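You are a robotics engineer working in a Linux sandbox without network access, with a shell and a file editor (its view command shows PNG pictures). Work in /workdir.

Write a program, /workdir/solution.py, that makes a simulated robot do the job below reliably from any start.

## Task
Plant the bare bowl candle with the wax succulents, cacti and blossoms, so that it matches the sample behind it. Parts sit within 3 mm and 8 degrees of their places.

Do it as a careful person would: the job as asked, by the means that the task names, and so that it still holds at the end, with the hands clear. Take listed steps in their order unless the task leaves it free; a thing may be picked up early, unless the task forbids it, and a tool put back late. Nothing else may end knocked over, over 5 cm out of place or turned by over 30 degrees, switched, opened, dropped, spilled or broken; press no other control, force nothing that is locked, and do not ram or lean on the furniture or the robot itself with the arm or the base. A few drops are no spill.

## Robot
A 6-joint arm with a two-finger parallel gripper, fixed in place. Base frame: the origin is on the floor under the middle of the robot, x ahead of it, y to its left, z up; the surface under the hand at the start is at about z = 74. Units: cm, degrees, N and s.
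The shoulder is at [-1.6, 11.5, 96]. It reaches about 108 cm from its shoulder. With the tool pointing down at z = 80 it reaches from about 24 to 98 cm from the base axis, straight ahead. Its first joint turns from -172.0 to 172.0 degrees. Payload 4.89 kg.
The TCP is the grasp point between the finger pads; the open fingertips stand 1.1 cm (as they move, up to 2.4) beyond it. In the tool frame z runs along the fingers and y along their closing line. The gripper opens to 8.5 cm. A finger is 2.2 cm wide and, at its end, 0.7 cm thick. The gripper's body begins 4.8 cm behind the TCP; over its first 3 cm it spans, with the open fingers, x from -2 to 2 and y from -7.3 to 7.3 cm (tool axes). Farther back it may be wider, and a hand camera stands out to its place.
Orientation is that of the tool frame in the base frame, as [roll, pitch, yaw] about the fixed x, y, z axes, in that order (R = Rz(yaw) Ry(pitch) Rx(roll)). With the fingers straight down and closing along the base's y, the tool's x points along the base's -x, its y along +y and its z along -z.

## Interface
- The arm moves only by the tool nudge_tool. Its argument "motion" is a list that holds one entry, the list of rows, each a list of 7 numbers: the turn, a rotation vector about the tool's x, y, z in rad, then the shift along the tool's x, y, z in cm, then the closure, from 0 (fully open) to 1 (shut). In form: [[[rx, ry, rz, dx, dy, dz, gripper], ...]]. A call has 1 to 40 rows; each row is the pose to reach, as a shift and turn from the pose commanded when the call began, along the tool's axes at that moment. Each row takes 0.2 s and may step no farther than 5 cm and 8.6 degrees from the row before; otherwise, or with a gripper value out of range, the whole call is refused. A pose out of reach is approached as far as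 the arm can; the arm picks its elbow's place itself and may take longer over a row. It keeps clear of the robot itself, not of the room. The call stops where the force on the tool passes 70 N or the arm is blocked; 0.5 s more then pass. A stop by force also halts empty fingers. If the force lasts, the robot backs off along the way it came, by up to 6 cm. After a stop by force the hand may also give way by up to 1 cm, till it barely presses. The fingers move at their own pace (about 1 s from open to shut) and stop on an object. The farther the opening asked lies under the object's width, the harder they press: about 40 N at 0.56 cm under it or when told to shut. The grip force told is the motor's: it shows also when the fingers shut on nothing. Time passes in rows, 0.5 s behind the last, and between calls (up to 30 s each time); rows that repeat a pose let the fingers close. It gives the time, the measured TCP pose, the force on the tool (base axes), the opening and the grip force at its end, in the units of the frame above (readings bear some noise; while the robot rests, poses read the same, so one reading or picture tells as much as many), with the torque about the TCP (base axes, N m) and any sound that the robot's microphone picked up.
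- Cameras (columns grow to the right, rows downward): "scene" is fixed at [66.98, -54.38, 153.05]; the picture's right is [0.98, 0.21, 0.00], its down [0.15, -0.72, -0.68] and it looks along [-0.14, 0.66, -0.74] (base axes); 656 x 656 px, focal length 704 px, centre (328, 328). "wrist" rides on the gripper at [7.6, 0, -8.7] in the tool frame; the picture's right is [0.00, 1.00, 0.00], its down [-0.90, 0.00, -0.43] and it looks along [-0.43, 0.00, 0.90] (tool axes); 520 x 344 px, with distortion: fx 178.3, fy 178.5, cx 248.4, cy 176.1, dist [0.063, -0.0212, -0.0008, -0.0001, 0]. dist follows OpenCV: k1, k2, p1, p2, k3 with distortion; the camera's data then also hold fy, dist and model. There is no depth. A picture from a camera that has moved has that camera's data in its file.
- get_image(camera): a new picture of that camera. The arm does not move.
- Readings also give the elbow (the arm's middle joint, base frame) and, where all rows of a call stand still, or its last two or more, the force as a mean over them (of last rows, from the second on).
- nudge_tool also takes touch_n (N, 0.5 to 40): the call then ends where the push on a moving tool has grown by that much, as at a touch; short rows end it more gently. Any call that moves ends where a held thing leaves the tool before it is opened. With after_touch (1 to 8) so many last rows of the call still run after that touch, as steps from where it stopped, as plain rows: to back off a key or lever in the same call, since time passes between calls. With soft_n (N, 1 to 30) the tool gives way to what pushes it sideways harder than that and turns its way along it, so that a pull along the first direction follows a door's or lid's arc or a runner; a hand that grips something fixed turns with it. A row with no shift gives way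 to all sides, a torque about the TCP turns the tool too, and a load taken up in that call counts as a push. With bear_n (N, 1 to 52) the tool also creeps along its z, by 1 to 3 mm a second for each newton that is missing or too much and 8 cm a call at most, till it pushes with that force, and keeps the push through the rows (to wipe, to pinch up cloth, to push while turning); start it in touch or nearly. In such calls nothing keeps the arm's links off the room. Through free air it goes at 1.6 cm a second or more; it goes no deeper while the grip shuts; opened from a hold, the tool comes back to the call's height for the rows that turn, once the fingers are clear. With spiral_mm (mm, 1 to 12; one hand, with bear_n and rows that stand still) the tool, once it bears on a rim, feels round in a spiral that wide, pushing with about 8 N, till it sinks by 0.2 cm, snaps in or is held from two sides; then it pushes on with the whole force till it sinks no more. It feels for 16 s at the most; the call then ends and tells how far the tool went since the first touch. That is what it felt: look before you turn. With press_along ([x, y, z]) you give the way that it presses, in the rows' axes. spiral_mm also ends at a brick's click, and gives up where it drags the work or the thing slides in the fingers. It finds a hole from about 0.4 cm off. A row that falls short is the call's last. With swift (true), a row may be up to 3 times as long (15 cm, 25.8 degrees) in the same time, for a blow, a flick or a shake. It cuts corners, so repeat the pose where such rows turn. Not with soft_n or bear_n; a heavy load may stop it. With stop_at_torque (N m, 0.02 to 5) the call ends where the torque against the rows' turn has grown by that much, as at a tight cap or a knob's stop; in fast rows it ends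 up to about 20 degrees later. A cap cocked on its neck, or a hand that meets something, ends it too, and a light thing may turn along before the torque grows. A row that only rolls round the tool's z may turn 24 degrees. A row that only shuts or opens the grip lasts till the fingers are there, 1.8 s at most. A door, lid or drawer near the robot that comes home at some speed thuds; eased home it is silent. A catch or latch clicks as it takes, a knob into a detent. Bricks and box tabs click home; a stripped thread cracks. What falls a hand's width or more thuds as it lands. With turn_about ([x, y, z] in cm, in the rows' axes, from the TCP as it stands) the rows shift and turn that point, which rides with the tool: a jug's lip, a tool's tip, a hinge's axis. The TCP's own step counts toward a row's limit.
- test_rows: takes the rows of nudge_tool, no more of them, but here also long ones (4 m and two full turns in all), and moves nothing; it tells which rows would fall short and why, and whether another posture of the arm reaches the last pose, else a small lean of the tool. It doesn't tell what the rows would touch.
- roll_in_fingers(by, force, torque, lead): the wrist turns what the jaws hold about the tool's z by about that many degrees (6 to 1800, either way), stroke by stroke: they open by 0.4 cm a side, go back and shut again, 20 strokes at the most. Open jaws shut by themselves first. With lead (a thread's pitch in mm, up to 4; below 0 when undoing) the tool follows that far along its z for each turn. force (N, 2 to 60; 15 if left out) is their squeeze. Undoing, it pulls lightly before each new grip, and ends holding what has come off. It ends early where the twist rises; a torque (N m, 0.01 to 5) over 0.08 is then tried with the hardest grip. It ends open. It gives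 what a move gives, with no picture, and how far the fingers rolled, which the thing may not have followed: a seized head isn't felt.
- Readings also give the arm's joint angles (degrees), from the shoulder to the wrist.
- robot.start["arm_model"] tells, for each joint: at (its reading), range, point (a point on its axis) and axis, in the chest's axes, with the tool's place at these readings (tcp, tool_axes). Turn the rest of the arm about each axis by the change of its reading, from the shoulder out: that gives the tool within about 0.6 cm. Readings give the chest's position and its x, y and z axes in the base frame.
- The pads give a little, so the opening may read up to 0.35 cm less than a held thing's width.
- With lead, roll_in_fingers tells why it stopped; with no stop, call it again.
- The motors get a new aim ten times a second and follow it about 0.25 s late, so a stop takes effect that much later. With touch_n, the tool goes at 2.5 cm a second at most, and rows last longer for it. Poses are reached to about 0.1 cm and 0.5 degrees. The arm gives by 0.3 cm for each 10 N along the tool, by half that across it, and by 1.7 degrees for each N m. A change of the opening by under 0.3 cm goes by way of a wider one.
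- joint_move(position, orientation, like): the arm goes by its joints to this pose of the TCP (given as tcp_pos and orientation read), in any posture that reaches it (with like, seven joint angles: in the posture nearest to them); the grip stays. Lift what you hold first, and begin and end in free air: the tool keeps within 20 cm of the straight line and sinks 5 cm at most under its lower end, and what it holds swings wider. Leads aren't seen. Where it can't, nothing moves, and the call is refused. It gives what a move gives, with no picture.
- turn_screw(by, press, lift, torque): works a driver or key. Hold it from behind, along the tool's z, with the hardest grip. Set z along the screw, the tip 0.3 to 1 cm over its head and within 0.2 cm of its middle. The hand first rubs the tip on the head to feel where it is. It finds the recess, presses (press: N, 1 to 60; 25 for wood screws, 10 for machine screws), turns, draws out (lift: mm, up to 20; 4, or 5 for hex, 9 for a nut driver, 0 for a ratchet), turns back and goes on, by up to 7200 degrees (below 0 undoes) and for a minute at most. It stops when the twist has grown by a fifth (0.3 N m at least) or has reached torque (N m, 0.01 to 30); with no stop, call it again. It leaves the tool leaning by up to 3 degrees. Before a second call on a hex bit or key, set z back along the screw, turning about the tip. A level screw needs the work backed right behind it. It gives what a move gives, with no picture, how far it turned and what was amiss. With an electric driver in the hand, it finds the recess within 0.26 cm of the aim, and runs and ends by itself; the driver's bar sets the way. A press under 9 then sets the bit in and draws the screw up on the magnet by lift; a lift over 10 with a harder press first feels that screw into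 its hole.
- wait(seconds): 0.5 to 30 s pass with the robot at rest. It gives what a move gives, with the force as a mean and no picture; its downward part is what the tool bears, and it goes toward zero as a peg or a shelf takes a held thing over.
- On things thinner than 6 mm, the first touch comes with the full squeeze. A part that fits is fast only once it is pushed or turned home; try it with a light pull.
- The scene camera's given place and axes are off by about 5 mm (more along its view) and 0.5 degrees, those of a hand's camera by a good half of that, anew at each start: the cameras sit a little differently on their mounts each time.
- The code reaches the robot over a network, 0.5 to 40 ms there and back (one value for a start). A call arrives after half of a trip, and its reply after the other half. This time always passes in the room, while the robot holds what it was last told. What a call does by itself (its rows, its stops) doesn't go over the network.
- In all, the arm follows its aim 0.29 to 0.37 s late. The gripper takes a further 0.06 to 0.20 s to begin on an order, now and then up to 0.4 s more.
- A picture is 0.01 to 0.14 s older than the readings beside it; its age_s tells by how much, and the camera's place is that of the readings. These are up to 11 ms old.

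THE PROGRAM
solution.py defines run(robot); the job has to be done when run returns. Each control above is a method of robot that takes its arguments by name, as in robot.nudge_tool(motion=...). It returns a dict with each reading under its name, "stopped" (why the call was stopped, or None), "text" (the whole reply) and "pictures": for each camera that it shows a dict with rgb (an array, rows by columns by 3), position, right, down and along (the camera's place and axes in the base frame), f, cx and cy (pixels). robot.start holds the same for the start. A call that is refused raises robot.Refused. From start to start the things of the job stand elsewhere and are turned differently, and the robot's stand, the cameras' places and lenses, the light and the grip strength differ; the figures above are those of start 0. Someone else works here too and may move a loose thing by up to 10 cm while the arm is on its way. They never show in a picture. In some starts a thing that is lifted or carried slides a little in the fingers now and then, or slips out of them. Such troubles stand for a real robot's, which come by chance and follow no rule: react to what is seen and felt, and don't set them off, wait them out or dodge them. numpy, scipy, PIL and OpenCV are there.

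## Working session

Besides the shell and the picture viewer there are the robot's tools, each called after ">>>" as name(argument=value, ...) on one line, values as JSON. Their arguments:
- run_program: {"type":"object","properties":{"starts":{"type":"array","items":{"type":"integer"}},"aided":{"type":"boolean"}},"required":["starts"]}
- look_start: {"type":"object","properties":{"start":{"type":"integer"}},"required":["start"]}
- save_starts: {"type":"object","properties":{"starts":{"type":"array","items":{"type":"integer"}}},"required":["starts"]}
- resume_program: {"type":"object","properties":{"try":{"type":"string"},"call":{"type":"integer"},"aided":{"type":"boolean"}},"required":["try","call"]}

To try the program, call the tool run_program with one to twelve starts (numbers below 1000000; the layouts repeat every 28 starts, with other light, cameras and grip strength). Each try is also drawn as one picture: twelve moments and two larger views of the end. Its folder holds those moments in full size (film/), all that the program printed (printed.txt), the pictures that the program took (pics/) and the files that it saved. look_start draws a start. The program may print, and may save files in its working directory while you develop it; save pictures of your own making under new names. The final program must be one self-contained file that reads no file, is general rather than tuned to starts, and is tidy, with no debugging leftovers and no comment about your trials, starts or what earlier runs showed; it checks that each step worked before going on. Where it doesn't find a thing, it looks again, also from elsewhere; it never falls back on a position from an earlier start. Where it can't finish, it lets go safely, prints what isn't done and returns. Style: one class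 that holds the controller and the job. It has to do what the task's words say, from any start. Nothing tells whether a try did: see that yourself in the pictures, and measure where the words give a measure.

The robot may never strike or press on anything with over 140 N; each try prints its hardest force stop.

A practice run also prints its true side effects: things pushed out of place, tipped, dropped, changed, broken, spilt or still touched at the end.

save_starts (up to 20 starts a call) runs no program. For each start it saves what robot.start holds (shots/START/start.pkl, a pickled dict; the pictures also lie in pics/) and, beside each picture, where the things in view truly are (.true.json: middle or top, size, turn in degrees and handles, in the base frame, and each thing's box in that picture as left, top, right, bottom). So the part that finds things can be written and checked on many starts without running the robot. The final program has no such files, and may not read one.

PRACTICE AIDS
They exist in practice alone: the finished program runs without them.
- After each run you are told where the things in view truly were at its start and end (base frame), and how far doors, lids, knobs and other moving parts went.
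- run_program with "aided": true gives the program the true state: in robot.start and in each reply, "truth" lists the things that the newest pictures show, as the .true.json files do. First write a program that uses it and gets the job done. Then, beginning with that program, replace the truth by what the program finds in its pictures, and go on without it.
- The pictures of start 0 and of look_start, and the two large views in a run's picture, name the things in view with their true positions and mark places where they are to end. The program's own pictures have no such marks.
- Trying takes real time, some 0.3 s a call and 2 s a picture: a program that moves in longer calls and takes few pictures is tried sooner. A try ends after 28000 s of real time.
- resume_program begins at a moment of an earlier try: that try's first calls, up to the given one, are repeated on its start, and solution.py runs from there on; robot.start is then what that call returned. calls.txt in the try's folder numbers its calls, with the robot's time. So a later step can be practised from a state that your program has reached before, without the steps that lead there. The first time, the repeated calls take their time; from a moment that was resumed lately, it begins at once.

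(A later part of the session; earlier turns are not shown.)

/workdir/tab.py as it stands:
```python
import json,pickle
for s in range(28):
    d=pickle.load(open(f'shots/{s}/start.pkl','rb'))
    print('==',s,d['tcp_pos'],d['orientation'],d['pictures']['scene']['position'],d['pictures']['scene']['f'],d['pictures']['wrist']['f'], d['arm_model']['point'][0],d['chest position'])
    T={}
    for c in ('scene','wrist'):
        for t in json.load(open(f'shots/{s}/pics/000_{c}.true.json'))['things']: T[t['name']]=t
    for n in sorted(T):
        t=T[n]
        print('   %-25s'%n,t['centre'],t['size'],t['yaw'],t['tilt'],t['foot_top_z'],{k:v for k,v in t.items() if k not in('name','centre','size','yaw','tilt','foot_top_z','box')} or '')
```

```bash
cd /workdir; python3 tab.py | tail -n +189 | awk '{gsub(/ wax /," "); print}' | grep -v -E "\-90.0 0 \[7(5.3|6.3)" | cut -c1-120
```

```text
   bare bowl candle          [67.8, -11.0, 77.3] [20.0, 20.0, 4.8] -90.0 0 [74.9, 79.7] 
   blue succulent        [65.8, -22.5, 76.7] [3.6, 3.6, 3.5] -55.0 180 [74.9, 78.4] 
   bowl candle board         [67.3, -11.0, 75.4] [68.0, 26.0, 2.9] -90.0 0 [74.0, 76.9] 
   green column cactus   [64.9, 19.7, 76.4] [3.0, 3.0, 9.2] -58.0 90 [74.3, 78.6] 
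   orange ball cactus    [81.0, -28.6, 77.0] [3.7, 3.7, 6.0] 3.0 0 [74.0, 80.0] 
   pink ball cactus      [85.8, 16.5, 77.0] [3.7, 3.7, 6.0] -140.0 0 [74.0, 80.0] 
   red succulent         [74.6, 11.1, 76.7] [3.6, 3.6, 3.6] 31.0 0 [74.9, 78.5] 
== 15 [39.79, -18.21, 101.47] [-179.9, -0.1, -180.0] [ 84.69 -55.29 142.85] 676.7 178.3 [6.0, 0.0, 0.0] [0.01, 0.03, 95.
   bare bowl candle          [62.8, -1.0, 77.3] [20.0, 20.0, 4.8] -90.0 0 [74.9, 79.7] 
   bowl candle board         [62.3, -1.0, 75.4] [68.0, 26.0, 2.9] -90.0 0 [74.0, 76.9] 
   green column cactus   [54.0, 19.7, 76.4] [3.0, 3.0, 9.2] 70.0 90 [74.5, 78.2] 
   orange ball cactus    [75.7, -15.9, 77.0] [3.7, 3.7, 6.0] -89.0 0 [74.0, 80.0] 
   pink ball cactus      [68.6, 34.8, 77.0] [3.7, 3.7, 6.0] 154.0 0 [74.0, 80.0] 
   purple succulent      [63.8, 18.8, 76.2] [3.6, 3.6, 3.5] -76.0 49 [73.4, 79.0] 
== 16 [55.09, 10.17, 106.6] [180.0, 0.0, -179.9] [ 39.38 -89.17 142.63] 676.9 178.3 [6.0, 0.0, 0.0] [0.0, 0.0, 96.0]
   green column cactus   [57.3, -23.4, 78.6] [3.0, 3.0, 9.2] 60.0 0 [74.0, 83.2] 
   orange ball cactus    [83.8, -47.7, 77.9] [3.7, 3.7, 6.0] 121.0 0 [74.9, 80.9] 
   pink ball cactus      [68.7, 7.0, 77.9] [3.7, 3.7, 6.0] -26.0 0 [74.9, 80.9] 
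   purple succulent      [70.8, -9.9, 76.2] [3.6, 3.6, 3.5] 140.0 49 [73.4, 79.0] 
== 17 [35.58, -32.41, 106.25] [180.0, 0.0, -180.0] [ 54.88 -80.39 134.37] 671.2 178.3 [6.0, 0.0, 0.0] [0.0, 0.01, 95.99]
   green column cactus   [58.8, 17.7, 78.6] [3.0, 3.0, 9.2] -118.0 0 [74.0, 83.2] 
   orange ball cactus    [84.3, -24.4, 77.9] [3.7, 3.7, 6.0] 141.0 0 [74.9, 80.9] 
   pink ball cactus      [90.5, 19.1, 77.0] [3.7, 3.7, 6.0] 132.0 0 [74.0, 80.0] 
   pink blossom          [81.3, 10.9, 76.7] [2.6, 2.6, 0.9] -89.0 0 [76.3, 77.2] 
   red succulent         [81.1, 14.4, 76.7] [3.6, 3.6, 3.6] 148.0 136 [73.7, 79.8] 
== 18 [56.02, -2.08, 110.13] [-180.0, 0.0, -180.0] [-15.66  65.1  159.89] 870.6 178.3 [6.0, 0.0, 0.0] [0.01, -0.01, 96.0
   bare bowl candle          [67.8, 14.0, 77.3] [20.0, 20.0, 4.8] -90.0 0 [74.9, 79.7] 
   bowl candle board         [67.3, 14.0, 75.4] [68.0, 26.0, 2.9] -90.0 0 [74.0, 76.9] 
   green column cactus   [80.8, 33.9, 78.6] [3.0, 3.0, 9.2] 106.0 0 [74.0, 83.2] 
   orange ball cactus    [75.2, -13.6, 77.9] [3.7, 3.7, 6.0] 68.0 0 [74.9, 80.9] 
   pink ball cactus      [48.8, 29.4, 75.7] [3.7, 3.7, 6.0] -59.0 112 [72.3, 79.1] 
== 19 [45.71, -6.94, 104.75] [-179.9, 0.0, -179.8] [ 59.8  -73.39 132.97] 765.7 178.3 [6.0, 0.0, 0.0] [0.01, -0.01, 96.0
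   bare bowl candle          [67.8, -6.0, 77.3] [20.0, 20.0, 4.8] -90.0 0 [74.9, 79.7] 
   bowl candle board         [67.3, -6.0, 75.4] [68.0, 26.0, 2.9] -90.0 0 [74.0, 76.9] 
   green column cactus   [84.7, 10.2, 78.6] [3.0, 3.0, 9.2] 66.0 0 [74.0, 83.2] 
   orange ball cactus    [51.4, -23.5, 77.0] [3.7, 3.7, 6.0] 83.0 0 [74.0, 80.0] 
   pink ball cactus      [54.6, 26.2, 77.9] [3.7, 3.7, 6.0] -37.0 0 [74.9, 80.9] 
   yellow succulent      [57.5, 11.8, 76.2] [3.6, 3.6, 3.4] 106.0 49 [73.4, 79.0] 
== 20 [35.91, 32.89, 110.9] [-180.0, 0.0, -180.0] [ 89.11 -35.15 164.05] 677.1 178.3 [6.0, 0.0, 0.0] [0.0, 0.02, 96.02]
   green column cactus   [52.6, 37.3, 78.6] [3.0, 3.0, 9.2] -14.0 0 [74.0, 83.2] 
   green succulent       [71.3, 2.8, 76.8] [3.6, 3.6, 3.5] -99.0 165 [74.6, 79.0] 
   orange ball cactus    [61.0, -21.3, 77.0] [3.7, 3.7, 6.0] 159.0 0 [74.0, 80.0] 
   pink ball cactus      [84.5, 41.3, 77.0] [3.7, 3.7, 6.0] 63.0 0 [74.0, 80.0] 
   pink blossom          [76.3, 30.9, 76.7] [2.6, 2.6, 0.9] -91.0 0 [76.3, 77.2] 
   red succulent         [74.9, 33.7, 76.9] [3.6, 3.6, 3.6] 7.0 158 [74.3, 79.4] 
== 21 [44.52, -37.69, 102.78] [180.0, 0.0, 180.0] [ 31.01  51.15 155.76] 685.7 178.3 [6.0, 0.0, 0.0] [-0.0, -0.01, 96.0]
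   green column cactus   [85.2, 21.2, 78.6] [3.0, 3.0, 9.2] 1.0 0 [74.0, 83.2] 
   green succulent       [72.6, -23.4, 76.7] [3.6, 3.6, 3.5] -6.0 180 [74.9, 78.4] 
   orange ball cactus    [62.3, -34.1, 77.9] [3.7, 3.7, 6.0] 97.0 0 [74.9, 80.9] 
   pink ball cactus      [65.5, 33.4, 77.0] [3.7, 3.7, 6.0] 21.0 0 [74.0, 80.0] 
   red succulent         [85.4, 29.9, 75.9] [3.6, 3.6, 3.6] -32.0 137 [72.9, 78.8] 
== 22 [34.84, 27.59, 110.95] [-180.0, 0.0, 180.0] [ 15.97 -55.05 146.12] 837.7 178.3 [6.0, 0.0, 0.0] [0.01, 0.0, 96.0]
   green column cactus   [86.4, 20.4, 78.6] [3.0, 3.0, 9.2] 177.0 0 [74.0, 83.2] 
   orange ball cactus    [90.1, -24.6, 77.0] [3.7, 3.7, 6.0] -50.0 0 [74.0, 80.0] 
   pink ball cactus      [68.7, 29.1, 77.0] [3.7, 3.7, 6.0] -110.0 0 [74.0, 80.0] 
   yellow succulent      [66.7, 10.0, 77.0] [3.6, 3.6, 3.4] -173.0 3 [75.1, 78.9] 
== 23 [47.58, -37.92, 104.01] [-180.0, 0.0, -180.0] [ -8.86 -69.3  134.57] 721.5 178.3 [6.0, 0.0, 0.0] [-0.01, -0.01, 95
   bare bowl candle          [61.4, -41.6, 77.3] [20.0, 20.0, 4.8] -135.0 0 [74.9, 79.7] 
   blue succulent        [44.1, -48.3, 77.1] [3.6, 3.6, 3.5] -135.0 0 [75.3, 78.8] 
   bowl candle board         [61.0, -41.2, 75.4] [68.0, 26.0, 2.9] -135.0 0 [74.0, 76.9] 
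   green column cactus   [69.4, -17.4, 76.4] [3.0, 3.0, 9.2] -142.0 90 [74.2, 78.5] 
   green succulent       [49.7, -54.0, 77.1] [3.6, 3.6, 3.5] -135.0 0 [75.3, 78.8] 
   orange ball cactus    [61.8, -63.8, 77.0] [3.7, 3.7, 6.0] -156.0 0 [74.0, 80.0] 
   pink ball cactus      [92.6, -26.9, 77.9] [3.7, 3.7, 6.0] 112.0 0 [74.9, 80.9] 
   pink blossom          [79.4, -35.6, 76.7] [2.6, 2.6, 0.9] -135.0 0 [76.3, 77.2] 
   purple succulent      [75.8, -28.0, 76.2] [3.6, 3.6, 3.5] 150.0 49 [73.4, 79.0] 
   red succulent         [85.8, -29.2, 77.1] [3.6, 3.6, 3.6] -135.0 0 [75.3, 78.9] 
   teal succulent        [43.3, -60.3, 77.0] [3.6, 3.6, 3.4] -135.0 0 [75.3, 78.7] 
   white blossom         [37.7, -54.7, 76.7] [2.6, 2.6, 0.9] -135.0 0 [76.3, 77.2] 
   yellow succulent      [71.4, -23.5, 76.2] [3.6, 3.6, 3.4] -18.0 49 [73.1, 79.2] 
== 24 [39.83, 26.44, 107.19] [-180.0, 0.0, -180.0] [ 82.01 -53.77 145.07] 666.4 178.3 [6.0, 0.0, 0.0] [-0.01, -0.01, 96.
   bare bowl candle          [62.8, 4.0, 77.3] [20.0, 20.0, 4.8] -90.0 0 [74.9, 79.7] 
   green column cactus   [76.6, 24.6, 78.6] [3.0, 3.0, 9.2] 60.0 0 [74.0, 83.2] 
   green succulent       [64.1, -15.8, 76.2] [3.6, 3.6, 3.5] 81.0 50 [73.4, 79.0] 
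   orange ball cactus    [47.2, -17.8, 77.0] [3.7, 3.7, 6.0] 74.0 0 [74.0, 80.0] 
   pink ball cactus      [53.1, 35.6, 77.9] [3.7, 3.7, 6.0] 28.0 0 [74.9, 80.9] 
   red succulent         [78.3, 34.7, 75.8] [3.6, 3.6, 3.6] -10.0 136 [73.0, 78.6] 
== 25 [38.18, -30.23, 104.82] [180.0, 0.0, -180.0] [ 92.87  38.68 158.08] 648.9 178.3 [6.0, 0.0, 0.0] [-0.0, 0.01, 95.99
   blue succulent        [63.0, -16.6, 76.2] [3.6, 3.6, 3.5] -116.0 50 [73.4, 79.0] 
   green column cactus   [57.8, 9.2, 78.6] [3.0, 3.0, 9.2] -112.0 0 [74.0, 83.2] 
   orange ball cactus    [56.9, -18.5, 77.0] [3.7, 3.7, 6.0] 17.0 0 [74.0, 80.0] 
   pink ball cactus      [64.1, 28.5, 77.9] [3.7, 3.7, 6.0] 17.0 0 [74.9, 80.9] 
   red succulent         [79.4, 22.5, 76.7] [3.6, 3.6, 3.6] -109.0 0 [74.9, 78.5] 
== 26 [59.38, 20.45, 103.39] [180.0, 0.0, -180.0] [ 79.24 -61.28 136.76] 684.9 178.3 [6.0, 0.0, 0.0] [0.0, -0.01, 96.01]
   bare bowl candle          [62.8, 9.0, 77.3] [20.0, 20.0, 4.8] -90.0 0 [74.9, 79.7] 
   bowl candle board         [62.3, 9.0, 75.4] [68.0, 26.0, 2.9] -90.0 0 [74.0, 76.9] 
   green column cactus   [62.9, 37.7, 76.4] [3.0, 3.0, 9.2] 98.0 90 [74.5, 78.2] 
   orange ball cactus    [60.0, -24.1, 77.9] [3.7, 3.7, 6.0] 11.0 0 [74.9, 80.9] 
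   pink ball cactus      [83.7, 29.5, 75.9] [3.7, 3.7, 6.0] -128.0 90 [73.2, 78.5] 
   purple succulent      [65.7, 27.9, 76.2] [3.6, 3.6, 3.5] 123.0 49 [73.4, 79.0] 
   red succulent         [78.2, 34.5, 75.8] [3.6, 3.6, 3.6] -153.0 180 [74.0, 77.6] 
   sample bowl candle        [89.0, 7.1, 81.7] [20.0, 20.0, 15.4] -90.0 0 [74.0, 89.4] 
== 27 [56.04, 1.01, 106.12] [-180.0, 0.0, 180.0] [ 87.24  50.3  160.94] 767.1 178.3 [6.0, 0.0, 0.0] [-0.01, -0.01, 96.0]
   bare bowl candle          [62.8, 4.0, 77.3] [20.0, 20.0, 4.8] -90.0 0 [74.9, 79.7] 
   bowl candle board         [62.3, 4.0, 75.4] [68.0, 26.0, 2.9] -90.0 0 [74.0, 76.9] 
   green column cactus   [80.7, 26.3, 78.6] [3.0, 3.0, 9.2] -142.0 0 [74.0, 83.2] 
   orange ball cactus    [74.9, -12.7, 77.9] [3.7, 3.7, 6.0] -3.0 0 [74.9, 80.9] 
   pink ball cactus      [66.5, 36.6, 77.9] [3.7, 3.7, 6.0] 53.0 0 [74.9, 80.9] 
   purple succulent      [65.5, 19.2, 76.2] [3.6, 3.6, 3.5] 41.0 49 [73.4, 79.0] 
   sample bowl candle        [88.2, 1.9, 81.7] [20.0, 20.0, 15.4] -85.0 0 [74.0, 89.4] 
```

```bash
cd /workdir; cat > mont.py <<'E'
import pickle,cv2,numpy as np
ims=[pickle.load(open(f'shots/{s}/start.pkl','rb'))['pictures']['scene']['rgb'] for s in range(28)]
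print({i.shape for i in ims})
for k in range(0,28,6):
    g=[cv2.resize(i,(656,656)) for i in ims[k:k+6]]
    while len(g)<6: g.append(np.zeros_like(g[0]))
    m=np.vstack([np.hstack(g[:3]),np.hstack(g[3:])])
    cv2.imwrite(f'/tmp/m{k}.png',m[...,::-1])
E
python3 mont.py
```

```text
{(656, 656, 3)}
```

View /tmp/m0.png

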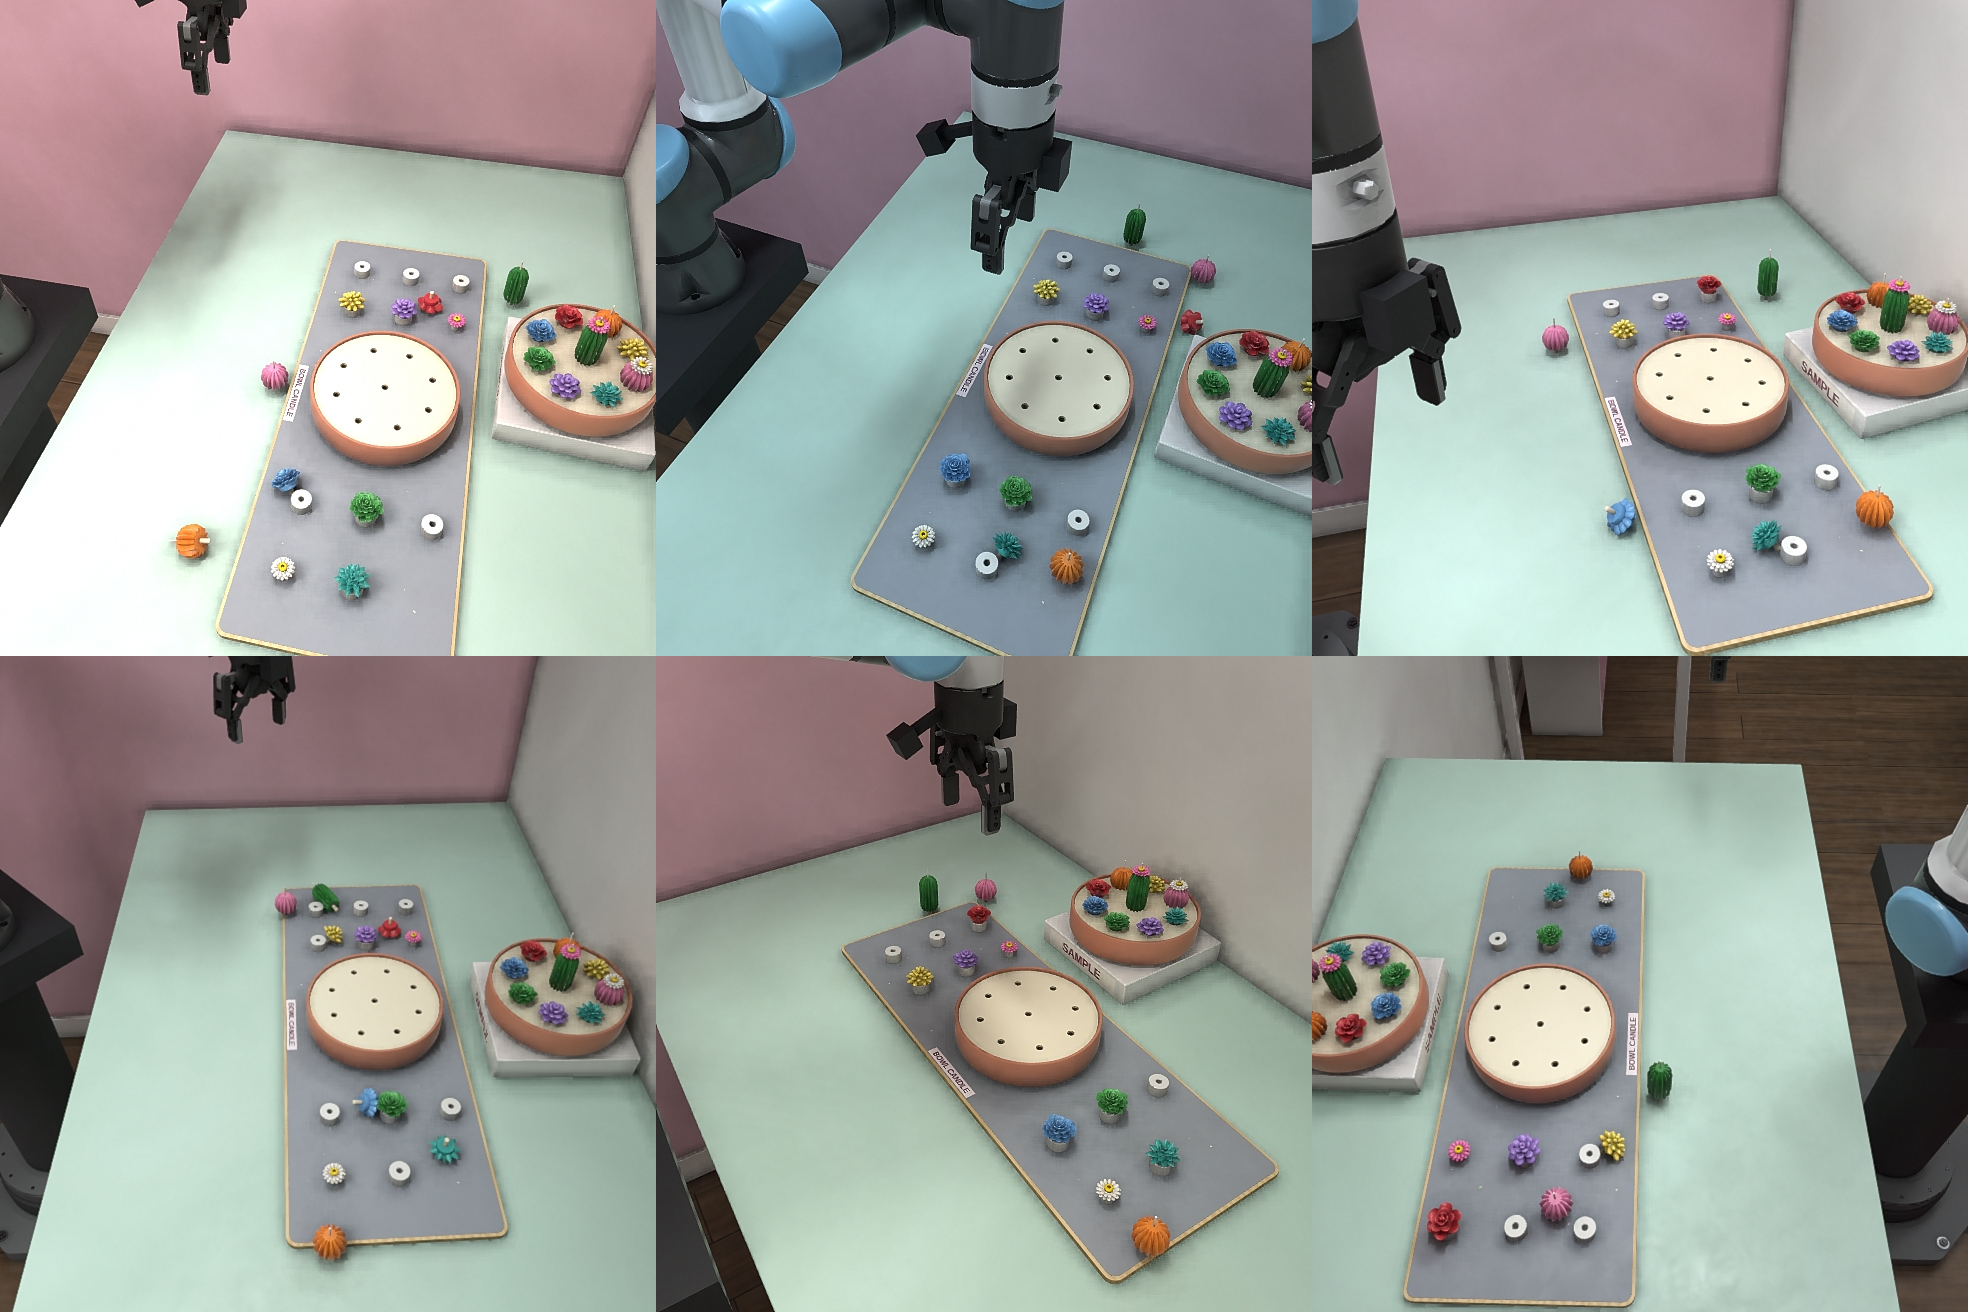

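View /tmp/m6.png

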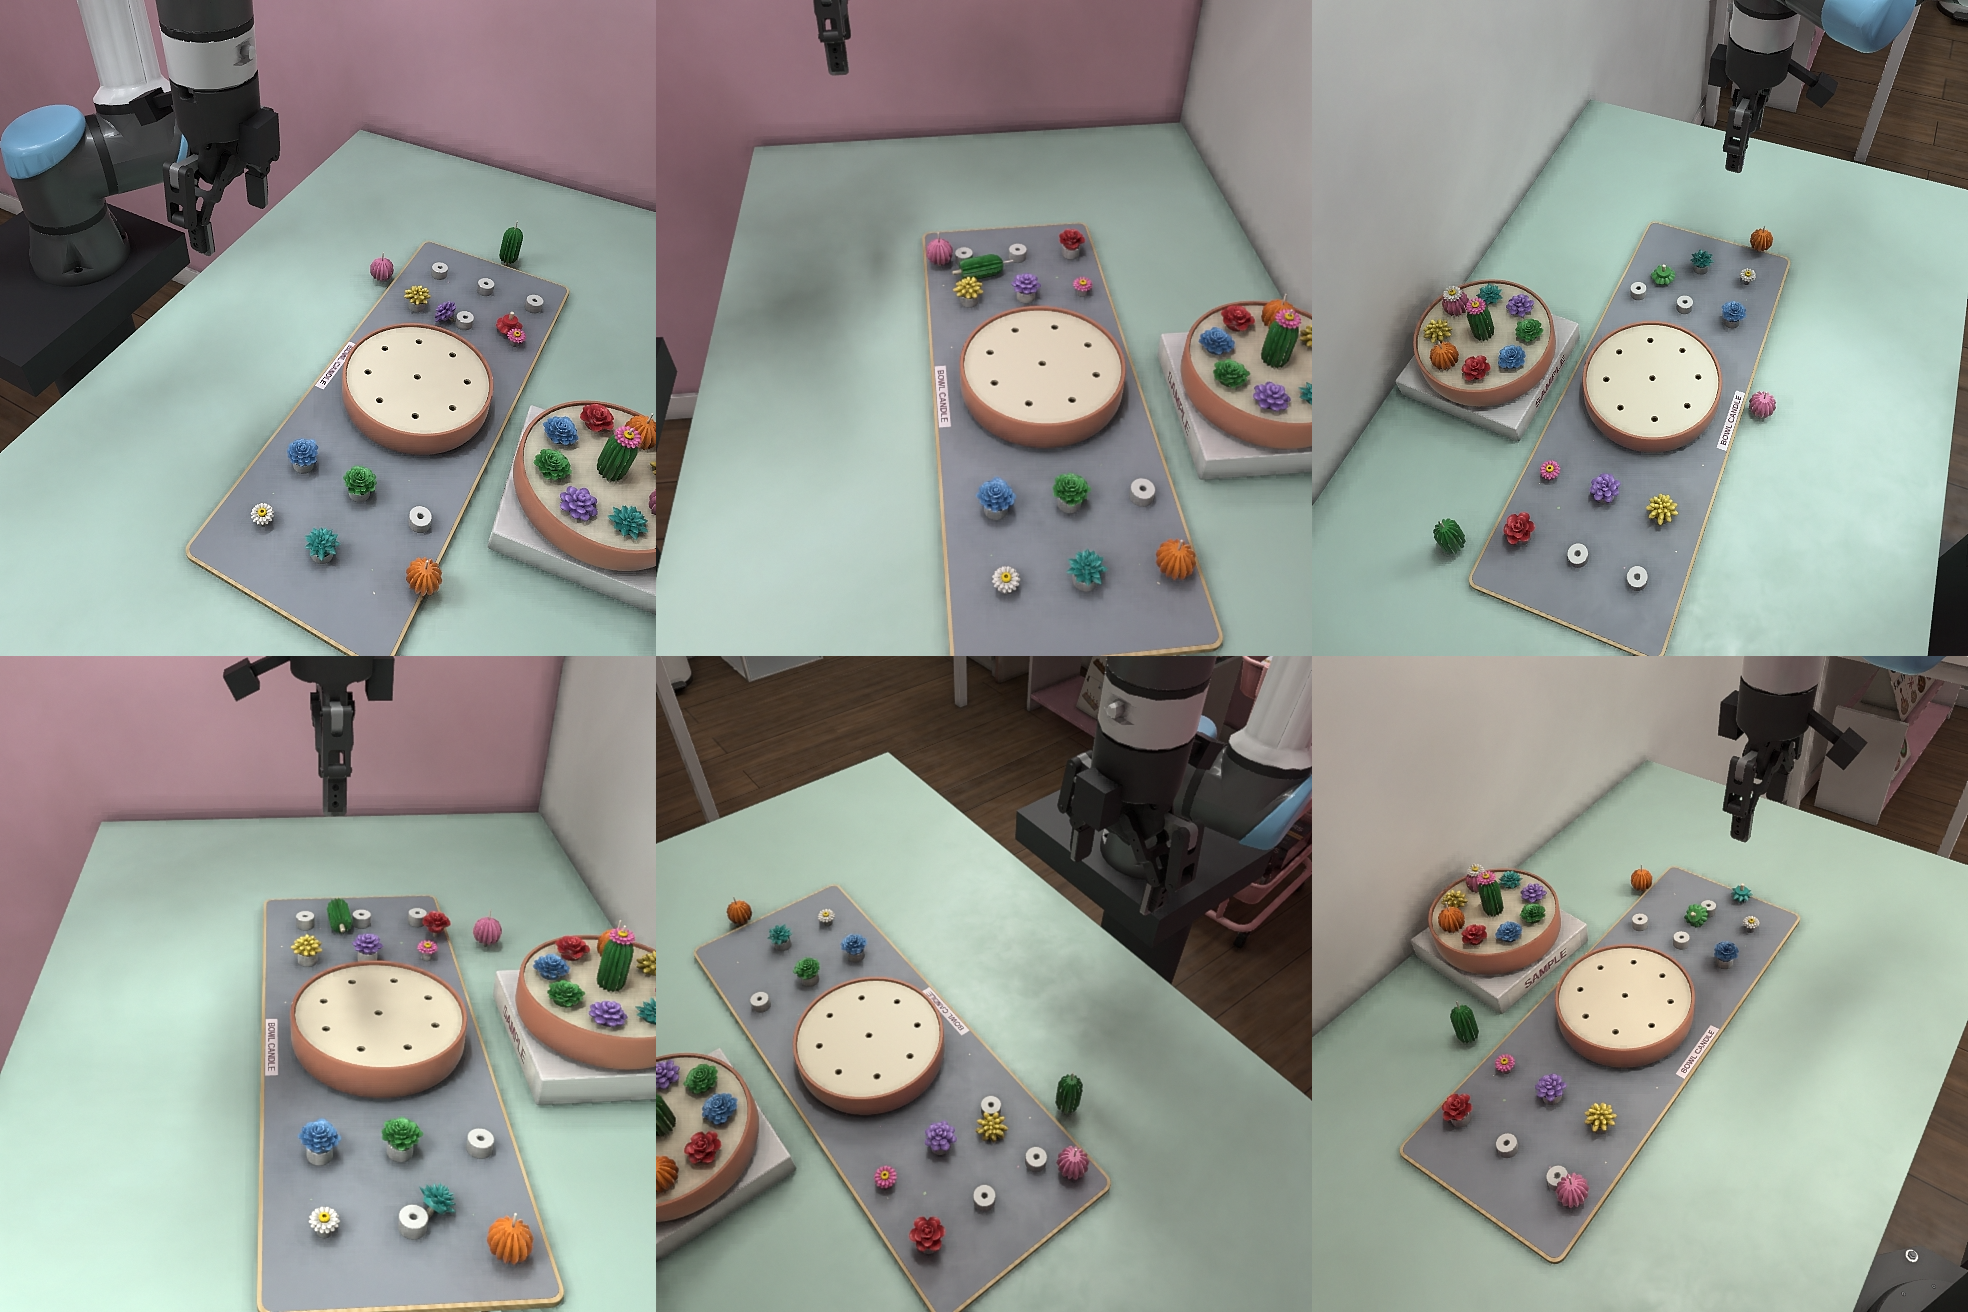

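```bash
mkdir -p /workdir/dev; cd /workdir; cat > dev/base.py <<'E'
import numpy as np, cv2, pickle, time
from scipy.spatial.transform import Rotation as Rot
def unit(v):
    v=np.asarray(v,float); return v/np.linalg.norm(v)
def down(yaw,lean=0.0):
    """tool x points along heading yaw (deg); lean>0 moves the hand toward +x side"""
    a=np.radians(yaw); x=np.array([np.cos(a),np.sin(a),0]); z=np.array([0,0,-1.]); y=np.cross(z,x)
    R=np.column_stack([x,y,z])
    return R@Rot.from_rotvec([0,-np.radians(lean),0]).as_matrix()
class Arm:
    def __init__(s,robot):
        s.r=robot; s.g=0.0; s.take(robot.start); s.cp,s.cR=s.p.copy(),s.R.copy(); s.log=[]; s.truth={}
        s.take(robot.start)
    def take(s,d):
        s.d=d; s.p=np.array(d['tcp_pos'],float); s.R=Rot.from_euler('xyz',d['orientation'],degrees=True).as_matrix()
        if hasattr(s,'truth') and d.get('truth'):
            tr=d['truth']
            if isinstance(tr,dict): tr=tr.get('things',[])
            for t in tr:
                if isinstance(t,dict) and 'name' in t: s.truth[t['name']]=t
        return d
    def go(s,p,R=None,g=None,step=3.0,turn=7.0,hold=0,**kw):
        p=np.asarray(p,float); R=s.cR if R is None else R
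        if g is not None: s.g=g
        while True:
            d=s.cR.T@(p-s.cp); rv=Rot.from_matrix(s.cR.T@R).as_rotvec()
            n=max(1,int(np.ceil(max(np.linalg.norm(d)/step,np.degrees(np.linalg.norm(rv))/turn))))
            m=min(n,40-hold)
            rows=[[*map(float,rv*k/n),*map(float,d*k/n),s.g] for k in range(1,m+1)]
            rows+= [rows[-1]]*hold
            out=s.take(s.r.nudge_tool(motion=[rows],**kw))
            if out['stopped'] or kw.get('bear_n'):
                print('  stopped:',out['stopped']); s.cp,s.cR=s.p.copy(),s.R.copy(); return out
            s.cp=s.cp+s.cR@d*m/n; s.cR=s.cR@Rot.from_rotvec(rv*m/n).as_matrix()
            if m==n: return out
    def grip(s,w):
        return s.go(s.cp,g=float(np.clip(1-w/8.5,0,1)))
    def shot(s,tag,cam='wrist'):
        d=s.r.get_image(camera=cam)
        if 'tcp_pos' in d: s.take(d)
        s.log.append(dict(tag=tag,cam=cam,pic=d['pictures'][cam],p=s.p.copy(),R=s.R.copy(),w=s.d['grip_width'],truth=d.get('truth')))
        pickle.dump(s.log,open('log.pkl','wb'))
        return d['pictures'][cam]
    def st(s,tag=''):
        d=s.d; print(tag,'t',d['time'],'p',d['tcp_pos'],'cp',s.cp.round(2),d['orientation'],'F',d['contact_force'],'w',d['grip_width'],d['gripper_force'],'q',d['joint angles'])
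E
cat dev/base.py > solution.py; cat >> solution.py <<'E'
def run(robot):
    a=Arm(robot)
    print(robot.start.keys()); print(robot.start['truth'])
    o=a.go([55,4,100]); print(o['text']); print(o.keys(), o['pictures'].keys())
    d=robot.get_image(camera='wrist'); print(d['text'],d.keys())
    a.shot('over')
    print(a.d.get('truth'))
    a.go([62.8,4,88]); a.st(); a.shot('bowl')
    a.go([78,6,98]); a.st(); a.shot('sample')
    a.go([80,6,95],down(180,15)); a.st(); a.shot('sample2')
    a.go([62,4,100],down(180))
    for n,t in list(a.truth.items()):
        if 'wax' in n:
            c=np.array(t['centre'])
            a.go([*a.cp[:2],90]); a.go([c[0],c[1],90]); a.go([c[0]+2,c[1],max(c[2]+t['size'][2]/2+1.5,81)]); a.st(n); a.shot(n)
    a.go([*a.cp[:2],95])
E
```

```text
(no output)
```

>>> run_program(starts=[0], aided=true)

```text
start 0: the program ran to its end; ended at 75 s after 55 calls; force stops 0; side effects: none; picture: runs/004_start0/film.png
truly, at the start (base frame, cm): green wax succulent middle [63.3, -13.0, 77.1], turned -90.0 degrees; purple wax succulent middle [63.3, 21.0, 77.0], turned -90.0 degrees; teal wax succulent middle [63.3, -22.0, 77.0], turned -90.0 degrees; pink wax ball cactus middle [47.2, 4.9, 77.0], turned -30.0 degrees; yellow wax succulent middle [55.3, 21.0, 77.0], turned -90.0 degrees; orange wax ball cactus middle [43.5, -20.6, 75.6], turned -35.0 degrees; red wax succulent middle [67.0, 24.5, 76.7], turned -22.0 degrees; blue wax succulent middle [53.1, -11.1, 76.2], turned 13.0 degrees; green wax column cactus middle [79.6, 28.9, 78.6], turned -75.0 degrees; pink wax blossom middle [71.3, 21.0, 76.7], turned -90.0 degrees; white wax blossom middle [55.3, -22.0, 76.7], turned -90.0 degrees
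truly, at the end (base frame, cm): green wax succulent middle [63.3, -13.0, 77.1], turned -90.0 degrees; purple wax succulent middle [63.3, 21.0, 77.0], turned -90.0 degrees; teal wax succulent middle [63.3, -22.0, 77.0], turned -90.0 degrees; pink wax ball cactus middle [47.2, 4.9, 77.0], turned -30.0 degrees; yellow wax succulent middle [55.3, 21.0, 77.0], turned -90.0 degrees; orange wax ball cactus middle [43.5, -20.6, 75.6], turned -35.0 degrees; red wax succulent middle [67.0, 24.5, 76.7], turned -22.0 degrees; blue wax succulent middle [53.1, -11.1, 76.2], turned 13.0 degrees; green wax column cactus middle [79.6, 28.9, 78.6], turned -75.0 degrees; pink wax blossom middle [71.3, 21.0, 76.7], turned -90.0 degrees; white wax blossom middle [55.3, -22.0, 76.7], turned -90.0 degrees; bare bowl candle middle [62.8, 4.0, 77.3], turned -90.0 degrees; bowl candle board middle [62.3, 4.0, 75.4], turned -90.0 degrees
'yaw': -90.0, 'tilt': 0, 'foot_top_z': [74.0, 76.9]}, {'name': 'sample bowl candle', 'centre': [88.3, 11.8, 81.7], 'size': [20.0, 20.0, 15.4], 'yaw': -93.0, 'tilt': 0, 'foot_top_z': [74.0, 89.4]}]
 t 5.0 p [63.08, 4.05, 88.15] cp [62.8  4.  88. ] [-180.0, -0.1, 180.0] F [0.2, -0.9, -0.3] w 8.53 0.1 q [-9.5, 19.8, 0.0, 107.3, 126.9, 90.0, -9.5]
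 t 7.1 p [77.99, 6.12, 98.12] cp [78.  6. 98.] [-180.0, -0.1, 180.0] F [0.5, -0.2, 0.3] w 8.53 0.0 q [-5.8, 32.7, 0.0, 71.2, 103.8, 90.0, -5.8]
 t 8.3 p [80.04, 6.03, 94.99] cp [80.  6. 95.] [-179.9, 15.0, 180.0] F [-0.5, -0.1, -0.5] w 8.53 0.0 q [-6.3, 30.6, 0.0, 84.8, 130.3, 88.5, -6.1]
green wax succulent t 15.2 p [65.35, -12.85, 80.89] cp [ 65.3 -13.   81. ] [179.9, 0.0, 180.0] F [-0.7, 0.1, 0.0] w 8.53 0.0 q [-25.0, 30.3, 0.0, 104.5, 134.7, 89.9, -25.0]
purple wax succulent t 21.0 p [65.3, 21.11, 80.88] cp [65.3 21.  81. ] [180.0, 0.0, 180.0] F [1.1, -0.2, -1.2] w 8.53 0.0 q [7.3, 32.5, 0.0, 100.5, 133.0, 90.0, 7.3]
teal wax succulent t 27.4 p [65.33, -21.9, 81.03] cp [ 65.3 -22.   81. ] [179.9, 0.0, -180.0] F [0.7, -0.3, -0.1] w 8.53 0.1 q [-32.5, 32.7, 0.0, 99.9, 132.5, 89.9, -32.5]
pink wax ball cactus t 32.9 p [49.19, 4.97, 81.38] cp [49.2  4.9 81.5] [-180.0, 0.0, 180.0] F [0.0, 0.3, 0.5] w 8.53 0.0 q [-11.4, 11.8, 0.0, 132.8, 144.7, 90.0, -11.4]
yellow wax succulent t 37.5 p [57.25, 21.05, 80.98] cp [57.3 21.  81. ] [-180.0, 0.0, 180.0] F [-0.1, 0.5, 1.0] w 8.53 0.1 q [8.3, 24.8, 0.0, 113.8, 138.6, 90.0, 8.3]
orange wax ball cactus t 43.9 p [45.48, -20.52, 80.84] cp [ 45.5 -20.6  81. ] [179.9, 0.0, 180.0] F [-0.6, 0.4, -0.8] w 8.53 0.0 q [-45.0, 13.8, 0.0, 131.5, 145.3, 89.9, -45.0]
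red wax succulent t 50.7 p [68.96, 24.59, 80.97] cp [69.  24.5 81. ] [-180.0, 0.0, 180.0] F [-0.5, 0.3, 0.2] w 8.53 0.1 q [9.9, 37.3, 0.0, 91.7, 129.0, 90.0, 9.9]
blue wax succulent t 56.7 p [55.16, -11.19, 81.18] cp [ 55.1 -11.1  81. ] [179.9, 0.0, -180.0] F [0.7, 0.7, 0.0] w 8.53 0.0 q [-28.3, 19.5, 0.0, 122.0, 141.5, 89.9, -28.3]
green wax column cactus t 62.9 p [81.43, 28.97, 84.7] cp [81.6 28.9 84.7] [179.9, 0.0, -180.0] F [0.9, -0.7, 0.4] w 8.53 0.1 q [11.4, 50.9, 0.0, 59.8, 110.8, 90.0, 11.4]
pink wax blossom t 67.1 p [73.26, 21.06, 81.01] cp [73.3 21.  81. ] [180.0, 0.0, -180.0] F [0.2, 0.3, -0.6] w 8.53 0.0 q [6.4, 40.4, 0.0, 85.8, 126.2, 90.0, 6.4]
white wax blossom t 73.7 p [57.38, -21.95, 80.89] cp [ 57.3 -22.   81. ] [179.9, 0.0, -180.0] F [-0.4, -1.1, 0.2] w 8.53 0.0 q [-37.0, 25.4, 0.0, 113.0, 138.3, 89.9, -37.0]
```

```bash
cd /workdir/runs/004_start0; ls . pics film | head -90; cut -c1-900 printed.txt | head -50; head -8 calls.txt | cut -c1-300
```

```text
.:
calls.txt
film
film.png
log.pkl
pics
printed.txt
solution.py

film:
00_0s.png
01_7s.png
02_14s.png
03_26s.png
04_32s.png
05_37s.png
06_44s.png
07_49s.png
08_55s.png
09_67s.png
10_72s.png
11_75s.png

pics:
000_scene.json
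000_scene.png
000_wrist.json
000_wrist.png
002_wrist.json
002_wrist.png
003_wrist.json
003_wrist.png
005_wrist.json
005_wrist.png
008_wrist.json
008_wrist.png
010_wrist.json
010_wrist.png
016_wrist.json
016_wrist.png
021_wrist.json
021_wrist.png
026_wrist.json
026_wrist.png
031_wrist.json
031_wrist.png
036_wrist.json
036_wrist.png
041_wrist.json
041_wrist.png
046_wrist.json
046_wrist.png
051_wrist.json
051_wrist.png
056_wrist.json
056_wrist.png
061_wrist.json
061_wrist.png
066_wrist.json
066_wrist.png
dict_keys(['stopped', 'text', 'time', 'tcp_pos', 'orientation', 'contact_force', 'ft_torque', 'grip_width', 'gripper_force', 'joint angles', 'elbow', 'chest position', 'chest axes', 'truth', 'pictures', 'arm_model'])
[{'name': 'green wax succulent', 'centre': [63.3, -13.0, 77.1], 'size': [3.6, 3.6, 3.5], 'yaw': -90.0, 'tilt': 0, 'foot_top_z': [75.3, 78.8]}, {'name': 'purple wax succulent', 'centre': [63.3, 21.0, 77.0], 'size': [3.6, 3.6, 3.5], 'yaw': -90.0, 'tilt': 0, 'foot_top_z': [75.3, 78.8]}, {'name': 'teal wax succulent', 'centre': [63.3, -22.0, 77.0], 'size': [3.6, 3.6, 3.4], 'yaw': -90.0, 'tilt': 0, 'foot_top_z': [75.3, 78.7]}, {'name': 'pink wax ball cactus', 'centre': [47.2, 4.9, 77.0], 'size': [3.7, 3.7, 6.0], 'yaw': -30.0, 'tilt': 0, 'foot_top_z': [74.0, 80.0]}, {'name': 'yellow wax succulent', 'centre': [55.3, 21.0, 77.0], 'size': [3.6, 3.6, 3.4], 'yaw': -90.0, 'tilt': 0, 'foot_top_z': [75.3, 78.7]}, {'name': 'orange wax ball cactus', 'centre': [43.5, -20.6, 75.6], 'size': [3.7, 3.7, 6.0], 'yaw': -35.0, 'tilt': 112, 'foot_top_z': [72.4, 78.8]}, {'name': 'red wax succulent', 'centre': [67.
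time: 3.3
tcp_pos: [55.17, 3.87, 100.18]
orientation: [179.9, -0.1, 180.0]
contact_force: [0.4, 1.0, 0.0]
ft_torque: [0.0, -0.01, 0.03]
grip_width: 8.53
gripper_force: 0.0
joint angles: [-11.3, 1.2, 0.0, 109.9, 111.0, 89.9, -11.3]
elbow: [7.02, 0.23, 138.53]
joints allow a turn about the tool's z of: [180.0, -160.0]
chest position: [-0.0, 0.0, 96.0]
chest axes: [[1.0, -0.0001, 0.0], [0.0001, 1.0, 0.0], [0.0, 0.0, 1.0]]
dict_keys(['stopped', 'text', 'time', 'tcp_pos', 'orientation', 'contact_force', 'ft_torque', 'grip_width', 'gripper_force', 'joint angles', 'elbow', "joints allow a turn about the tool's z of", 'chest position', 'chest axes', 'truth', 'pictures']) dict_keys([])
taken dict_keys(['stopped', 'text', 'taken', 'truth', 'pictures'])
[{'name': 'green wax succulent', 'centre': [63.3, -13.0, 77.1], 'size': [3.6, 3.6, 3.5], 'yaw': -90.0, 'tilt': 0, 'foot_top_z': [75.3, 78.8]}, {'name': 'purple wax succulent', 'centre': [63.3, 21.0, 77.0], 'size': [3.6, 3.6, 3.5], 'yaw': -90.0, 'tilt': 0, 'foot_top_z': [75.3, 78.8]}, {'name': 'teal wax succulent', 'centre': [63.3, -22.0, 77.0], 'size': [3.6, 3.6, 3.4], 'yaw': -90.0, 'tilt': 0, 'foot_top_z': [75.3, 78.7]}, {'name': 'pink wax ball cactus', 'centre': [47.2, 4.9, 77.0], 'size': [3.7, 3.7, 6.0], 'yaw': -30.0, 'tilt': 0, 'foot_top_z': [74.0, 80.0]}, {'name': 'yellow wax succulent', 'centre': [55.3, 21.0, 77.0], 'size': [3.6, 3.6, 3.4], 'yaw': -90.0, 'tilt': 0, 'foot_top_z': [75.3, 78.7]}, {'name': 'orange wax ball cactus', 'centre': [43.5, -20.6, 75.6], 'size': [3.7, 3.7, 6.0], 'yaw': -35.0, 'tilt': 112, 'foot_top_z': [72.4, 78.8]}, {'name': 'red wax succulent', 'centre': [67.
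 t 5.0 p [63.08, 4.05, 88.15] cp [62.8  4.  88. ] [-180.0, -0.1, 180.0] F [0.2, -0.9, -0.3] w 8.53 0.1 q [-9.5, 19.8, 0.0, 107.3, 126.9, 90.0, -9.5]
 t 7.1 p [77.99, 6.12, 98.12] cp [78.  6. 98.] [-180.0, -0.1, 180.0] F [0.5, -0.2, 0.3] w 8.53 0.0 q [-5.8, 32.7, 0.0, 71.2, 103.8, 90.0, -5.8]
 t 8.3 p [80.04, 6.03, 94.99] cp [80.  6. 95.] [-179.9, 15.0, 180.0] F [-0.5, -0.1, -0.5] w 8.53 0.0 q [-6.3, 30.6, 0.0, 84.8, 130.3, 88.5, -6.1]
green wax succulent t 15.2 p [65.35, -12.85, 80.89] cp [ 65.3 -13.   81. ] [179.9, 0.0, 180.0] F [-0.7, 0.1, 0.0] w 8.53 0.0 q [-25.0, 30.3, 0.0, 104.5, 134.7, 89.9, -25.0]
purple wax succulent t 21.0 p [65.3, 21.11, 80.88] cp [65.3 21.  81. ] [180.0, 0.0, 180.0] F [1.1, -0.2, -1.2] w 8.53 0.0 q [7.3, 32.5, 0.0, 100.5, 133.0, 90.0, 7.3]
teal wax succulent t 27.4 p [65.33, -21.9, 81.03] cp [ 65.3 -22.   81. ] [179.9, 0.0, -180.0] F [0.7, -0.3, -0.1] w 8.53 0.1 q [-32.5, 32.7, 0.0, 99.9, 132.5, 89.9, -32.5]
pink wax ball cactus t 32.9 p [49.19, 4.97, 81.38] cp [49.2  4.9 81.5] [-180.0, 0.0, 180.0] F [0.0, 0.3, 0.5] w 8.53 0.0 q [-11.4, 11.8, 0.0, 132.8, 144.7, 90.0, -11.4]
yellow wax succulent t 37.5 p [57.25, 21.05, 80.98] cp [57.3 21.  81. ] [-180.0, 0.0, 180.0] F [-0.1, 0.5, 1.0] w 8.53 0.1 q [8.3, 24.8, 0.0, 113.8, 138.6, 90.0, 8.3]
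orange wax ball cactus t 43.9 p [45.48, -20.52, 80.84] cp [ 45.5 -20.6  81. ] [179.9, 0.0, 180.0] F [-0.6, 0.4, -0.8] w 8.53 0.0 q [-45.0, 13.8, 0.0, 131.5, 145.3, 89.9, -45.0]
red wax succulent t 50.7 p [68.96, 24.59, 80.97] cp [69.  24.5 81. ] [-180.0, 0.0, 180.0] F [-0.5, 0.3, 0.2] w 8.53 0.1 q [9.9, 37.3, 0.0, 91.7, 129.0, 90.0, 9.9]
blue wax succulent t 56.7 p [55.16, -11.19, 81.18] cp [ 55.1 -11.1  81. ] [179.9, 0.0, -180.0] F [0.7, 0.7, 0.0] w 8.53 0.0 q [-28.3, 19.5, 0.0, 122.0, 141.5, 89.9, -28.3]
green wax column cactus t 62.9 p [81.43, 28.97, 84.7] cp [81.6 28.9 84.7] [179.9, 0.0, -180.0] F [0.9, -0.7, 0.4] w 8.53 0.1 q [11.4, 50.9, 0.0, 59.8, 110.8, 90.0, 11.4]
pink wax blossom t 67.1 p [73.26, 21.06, 81.01] cp [73.3 21.  81. ] [180.0, 0.0, -180.0] F [0.2, 0.3, -0.6] w 8.53 0.0 q [6.4, 40.4, 0.0, 85.8, 126.2, 90.0, 6.4]
white wax blossom t 73.7 p [57.38, -21.95, 80.89] cp [ 57.3 -22.   81. ] [179.9, 0.0, -180.0] F [-0.4, -1.1, 0.2] w 8.53 0.0 q [-37.0, 25.4, 0.0, 113.0, 138.3, 89.9, -37.0]
1 3.3 s nudge_tool
2 3.3 s get_image
3 3.3 s get_image
4 5.0 s nudge_tool
5 5.0 s get_image
6 7.1 s nudge_tool
7 7.1 s get_image
8 8.3 s nudge_tool
```

View /workdir/runs/004_start0/film.png

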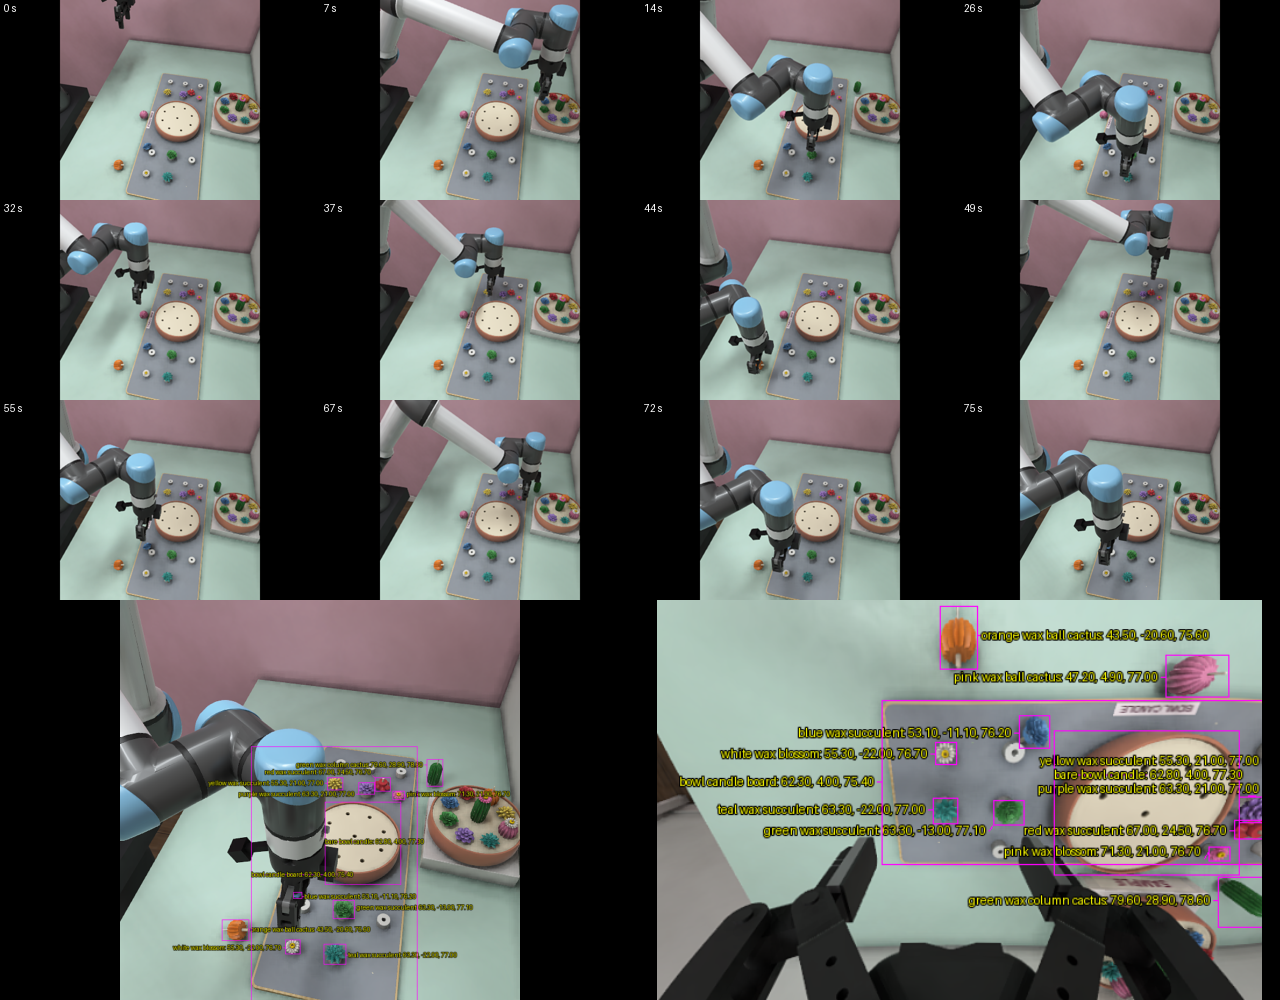

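```bash
cd /workdir; cat > dev/vw.py <<'E'
import pickle,cv2,numpy as np,sys
def load(run): return pickle.load(open(f'/workdir/runs/{run}/log.pkl','rb'))
def proj(pic,P):
    P=np.asarray(P,float).reshape(-1,3)-pic['position']
    z=P@pic['along']; x=P@pic['right']/z; y=P@pic['down']/z
    if 'dist' in pic:
        k1,k2,p1,p2,k3=pic['dist']; r=x*x+y*y; f=1+k1*r+k2*r*r+k3*r**3
        x,y=x*f+2*p1*x*y+p2*(r+2*x*x), y*f+p1*(r+2*y*y)+2*p2*x*y
    return np.stack([pic['cx']+pic['f']*x,pic['cy']+pic.get('fy',pic['f'])*y],1)
def crop(img,c,h,size):
    s=size/(2*h); M=np.array([[s,0,size/2-s*c[0]],[0,s,size/2-s*c[1]]])
    return cv2.warpAffine(img,M,(size,size),flags=cv2.INTER_CUBIC)
def grid(ims,n,path):
    ims=list(ims)
    while len(ims)%n: ims.append(np.zeros_like(ims[0]))
    m=np.vstack([np.hstack(ims[i:i+n]) for i in range(0,len(ims),n)])
    cv2.imwrite(path,m[...,::-1])
E
cat > /tmp/a.py <<'E'
import sys; sys.path.insert(0,'/workdir/dev')
from vw import *
L=load('004_start0')
grid([cv2.resize(l['pic']['rgb'],None,fx=1.5,fy=1.5,interpolation=cv2.INTER_CUBIC) for l in L[:4]],2,'/tmp/a.png')
ims=[]
for l in L[4:]:
    t=[t for t in l['truth'] if t['name']==l['tag']][0]
    c=proj(l['pic'],t['centre'])[0]
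    ims.append(crop(l['pic']['rgb'],c,55,330))
grid(ims,4,'/tmp/b.png')
E
python3 /tmp/a.py
```

```text
(no output)
```

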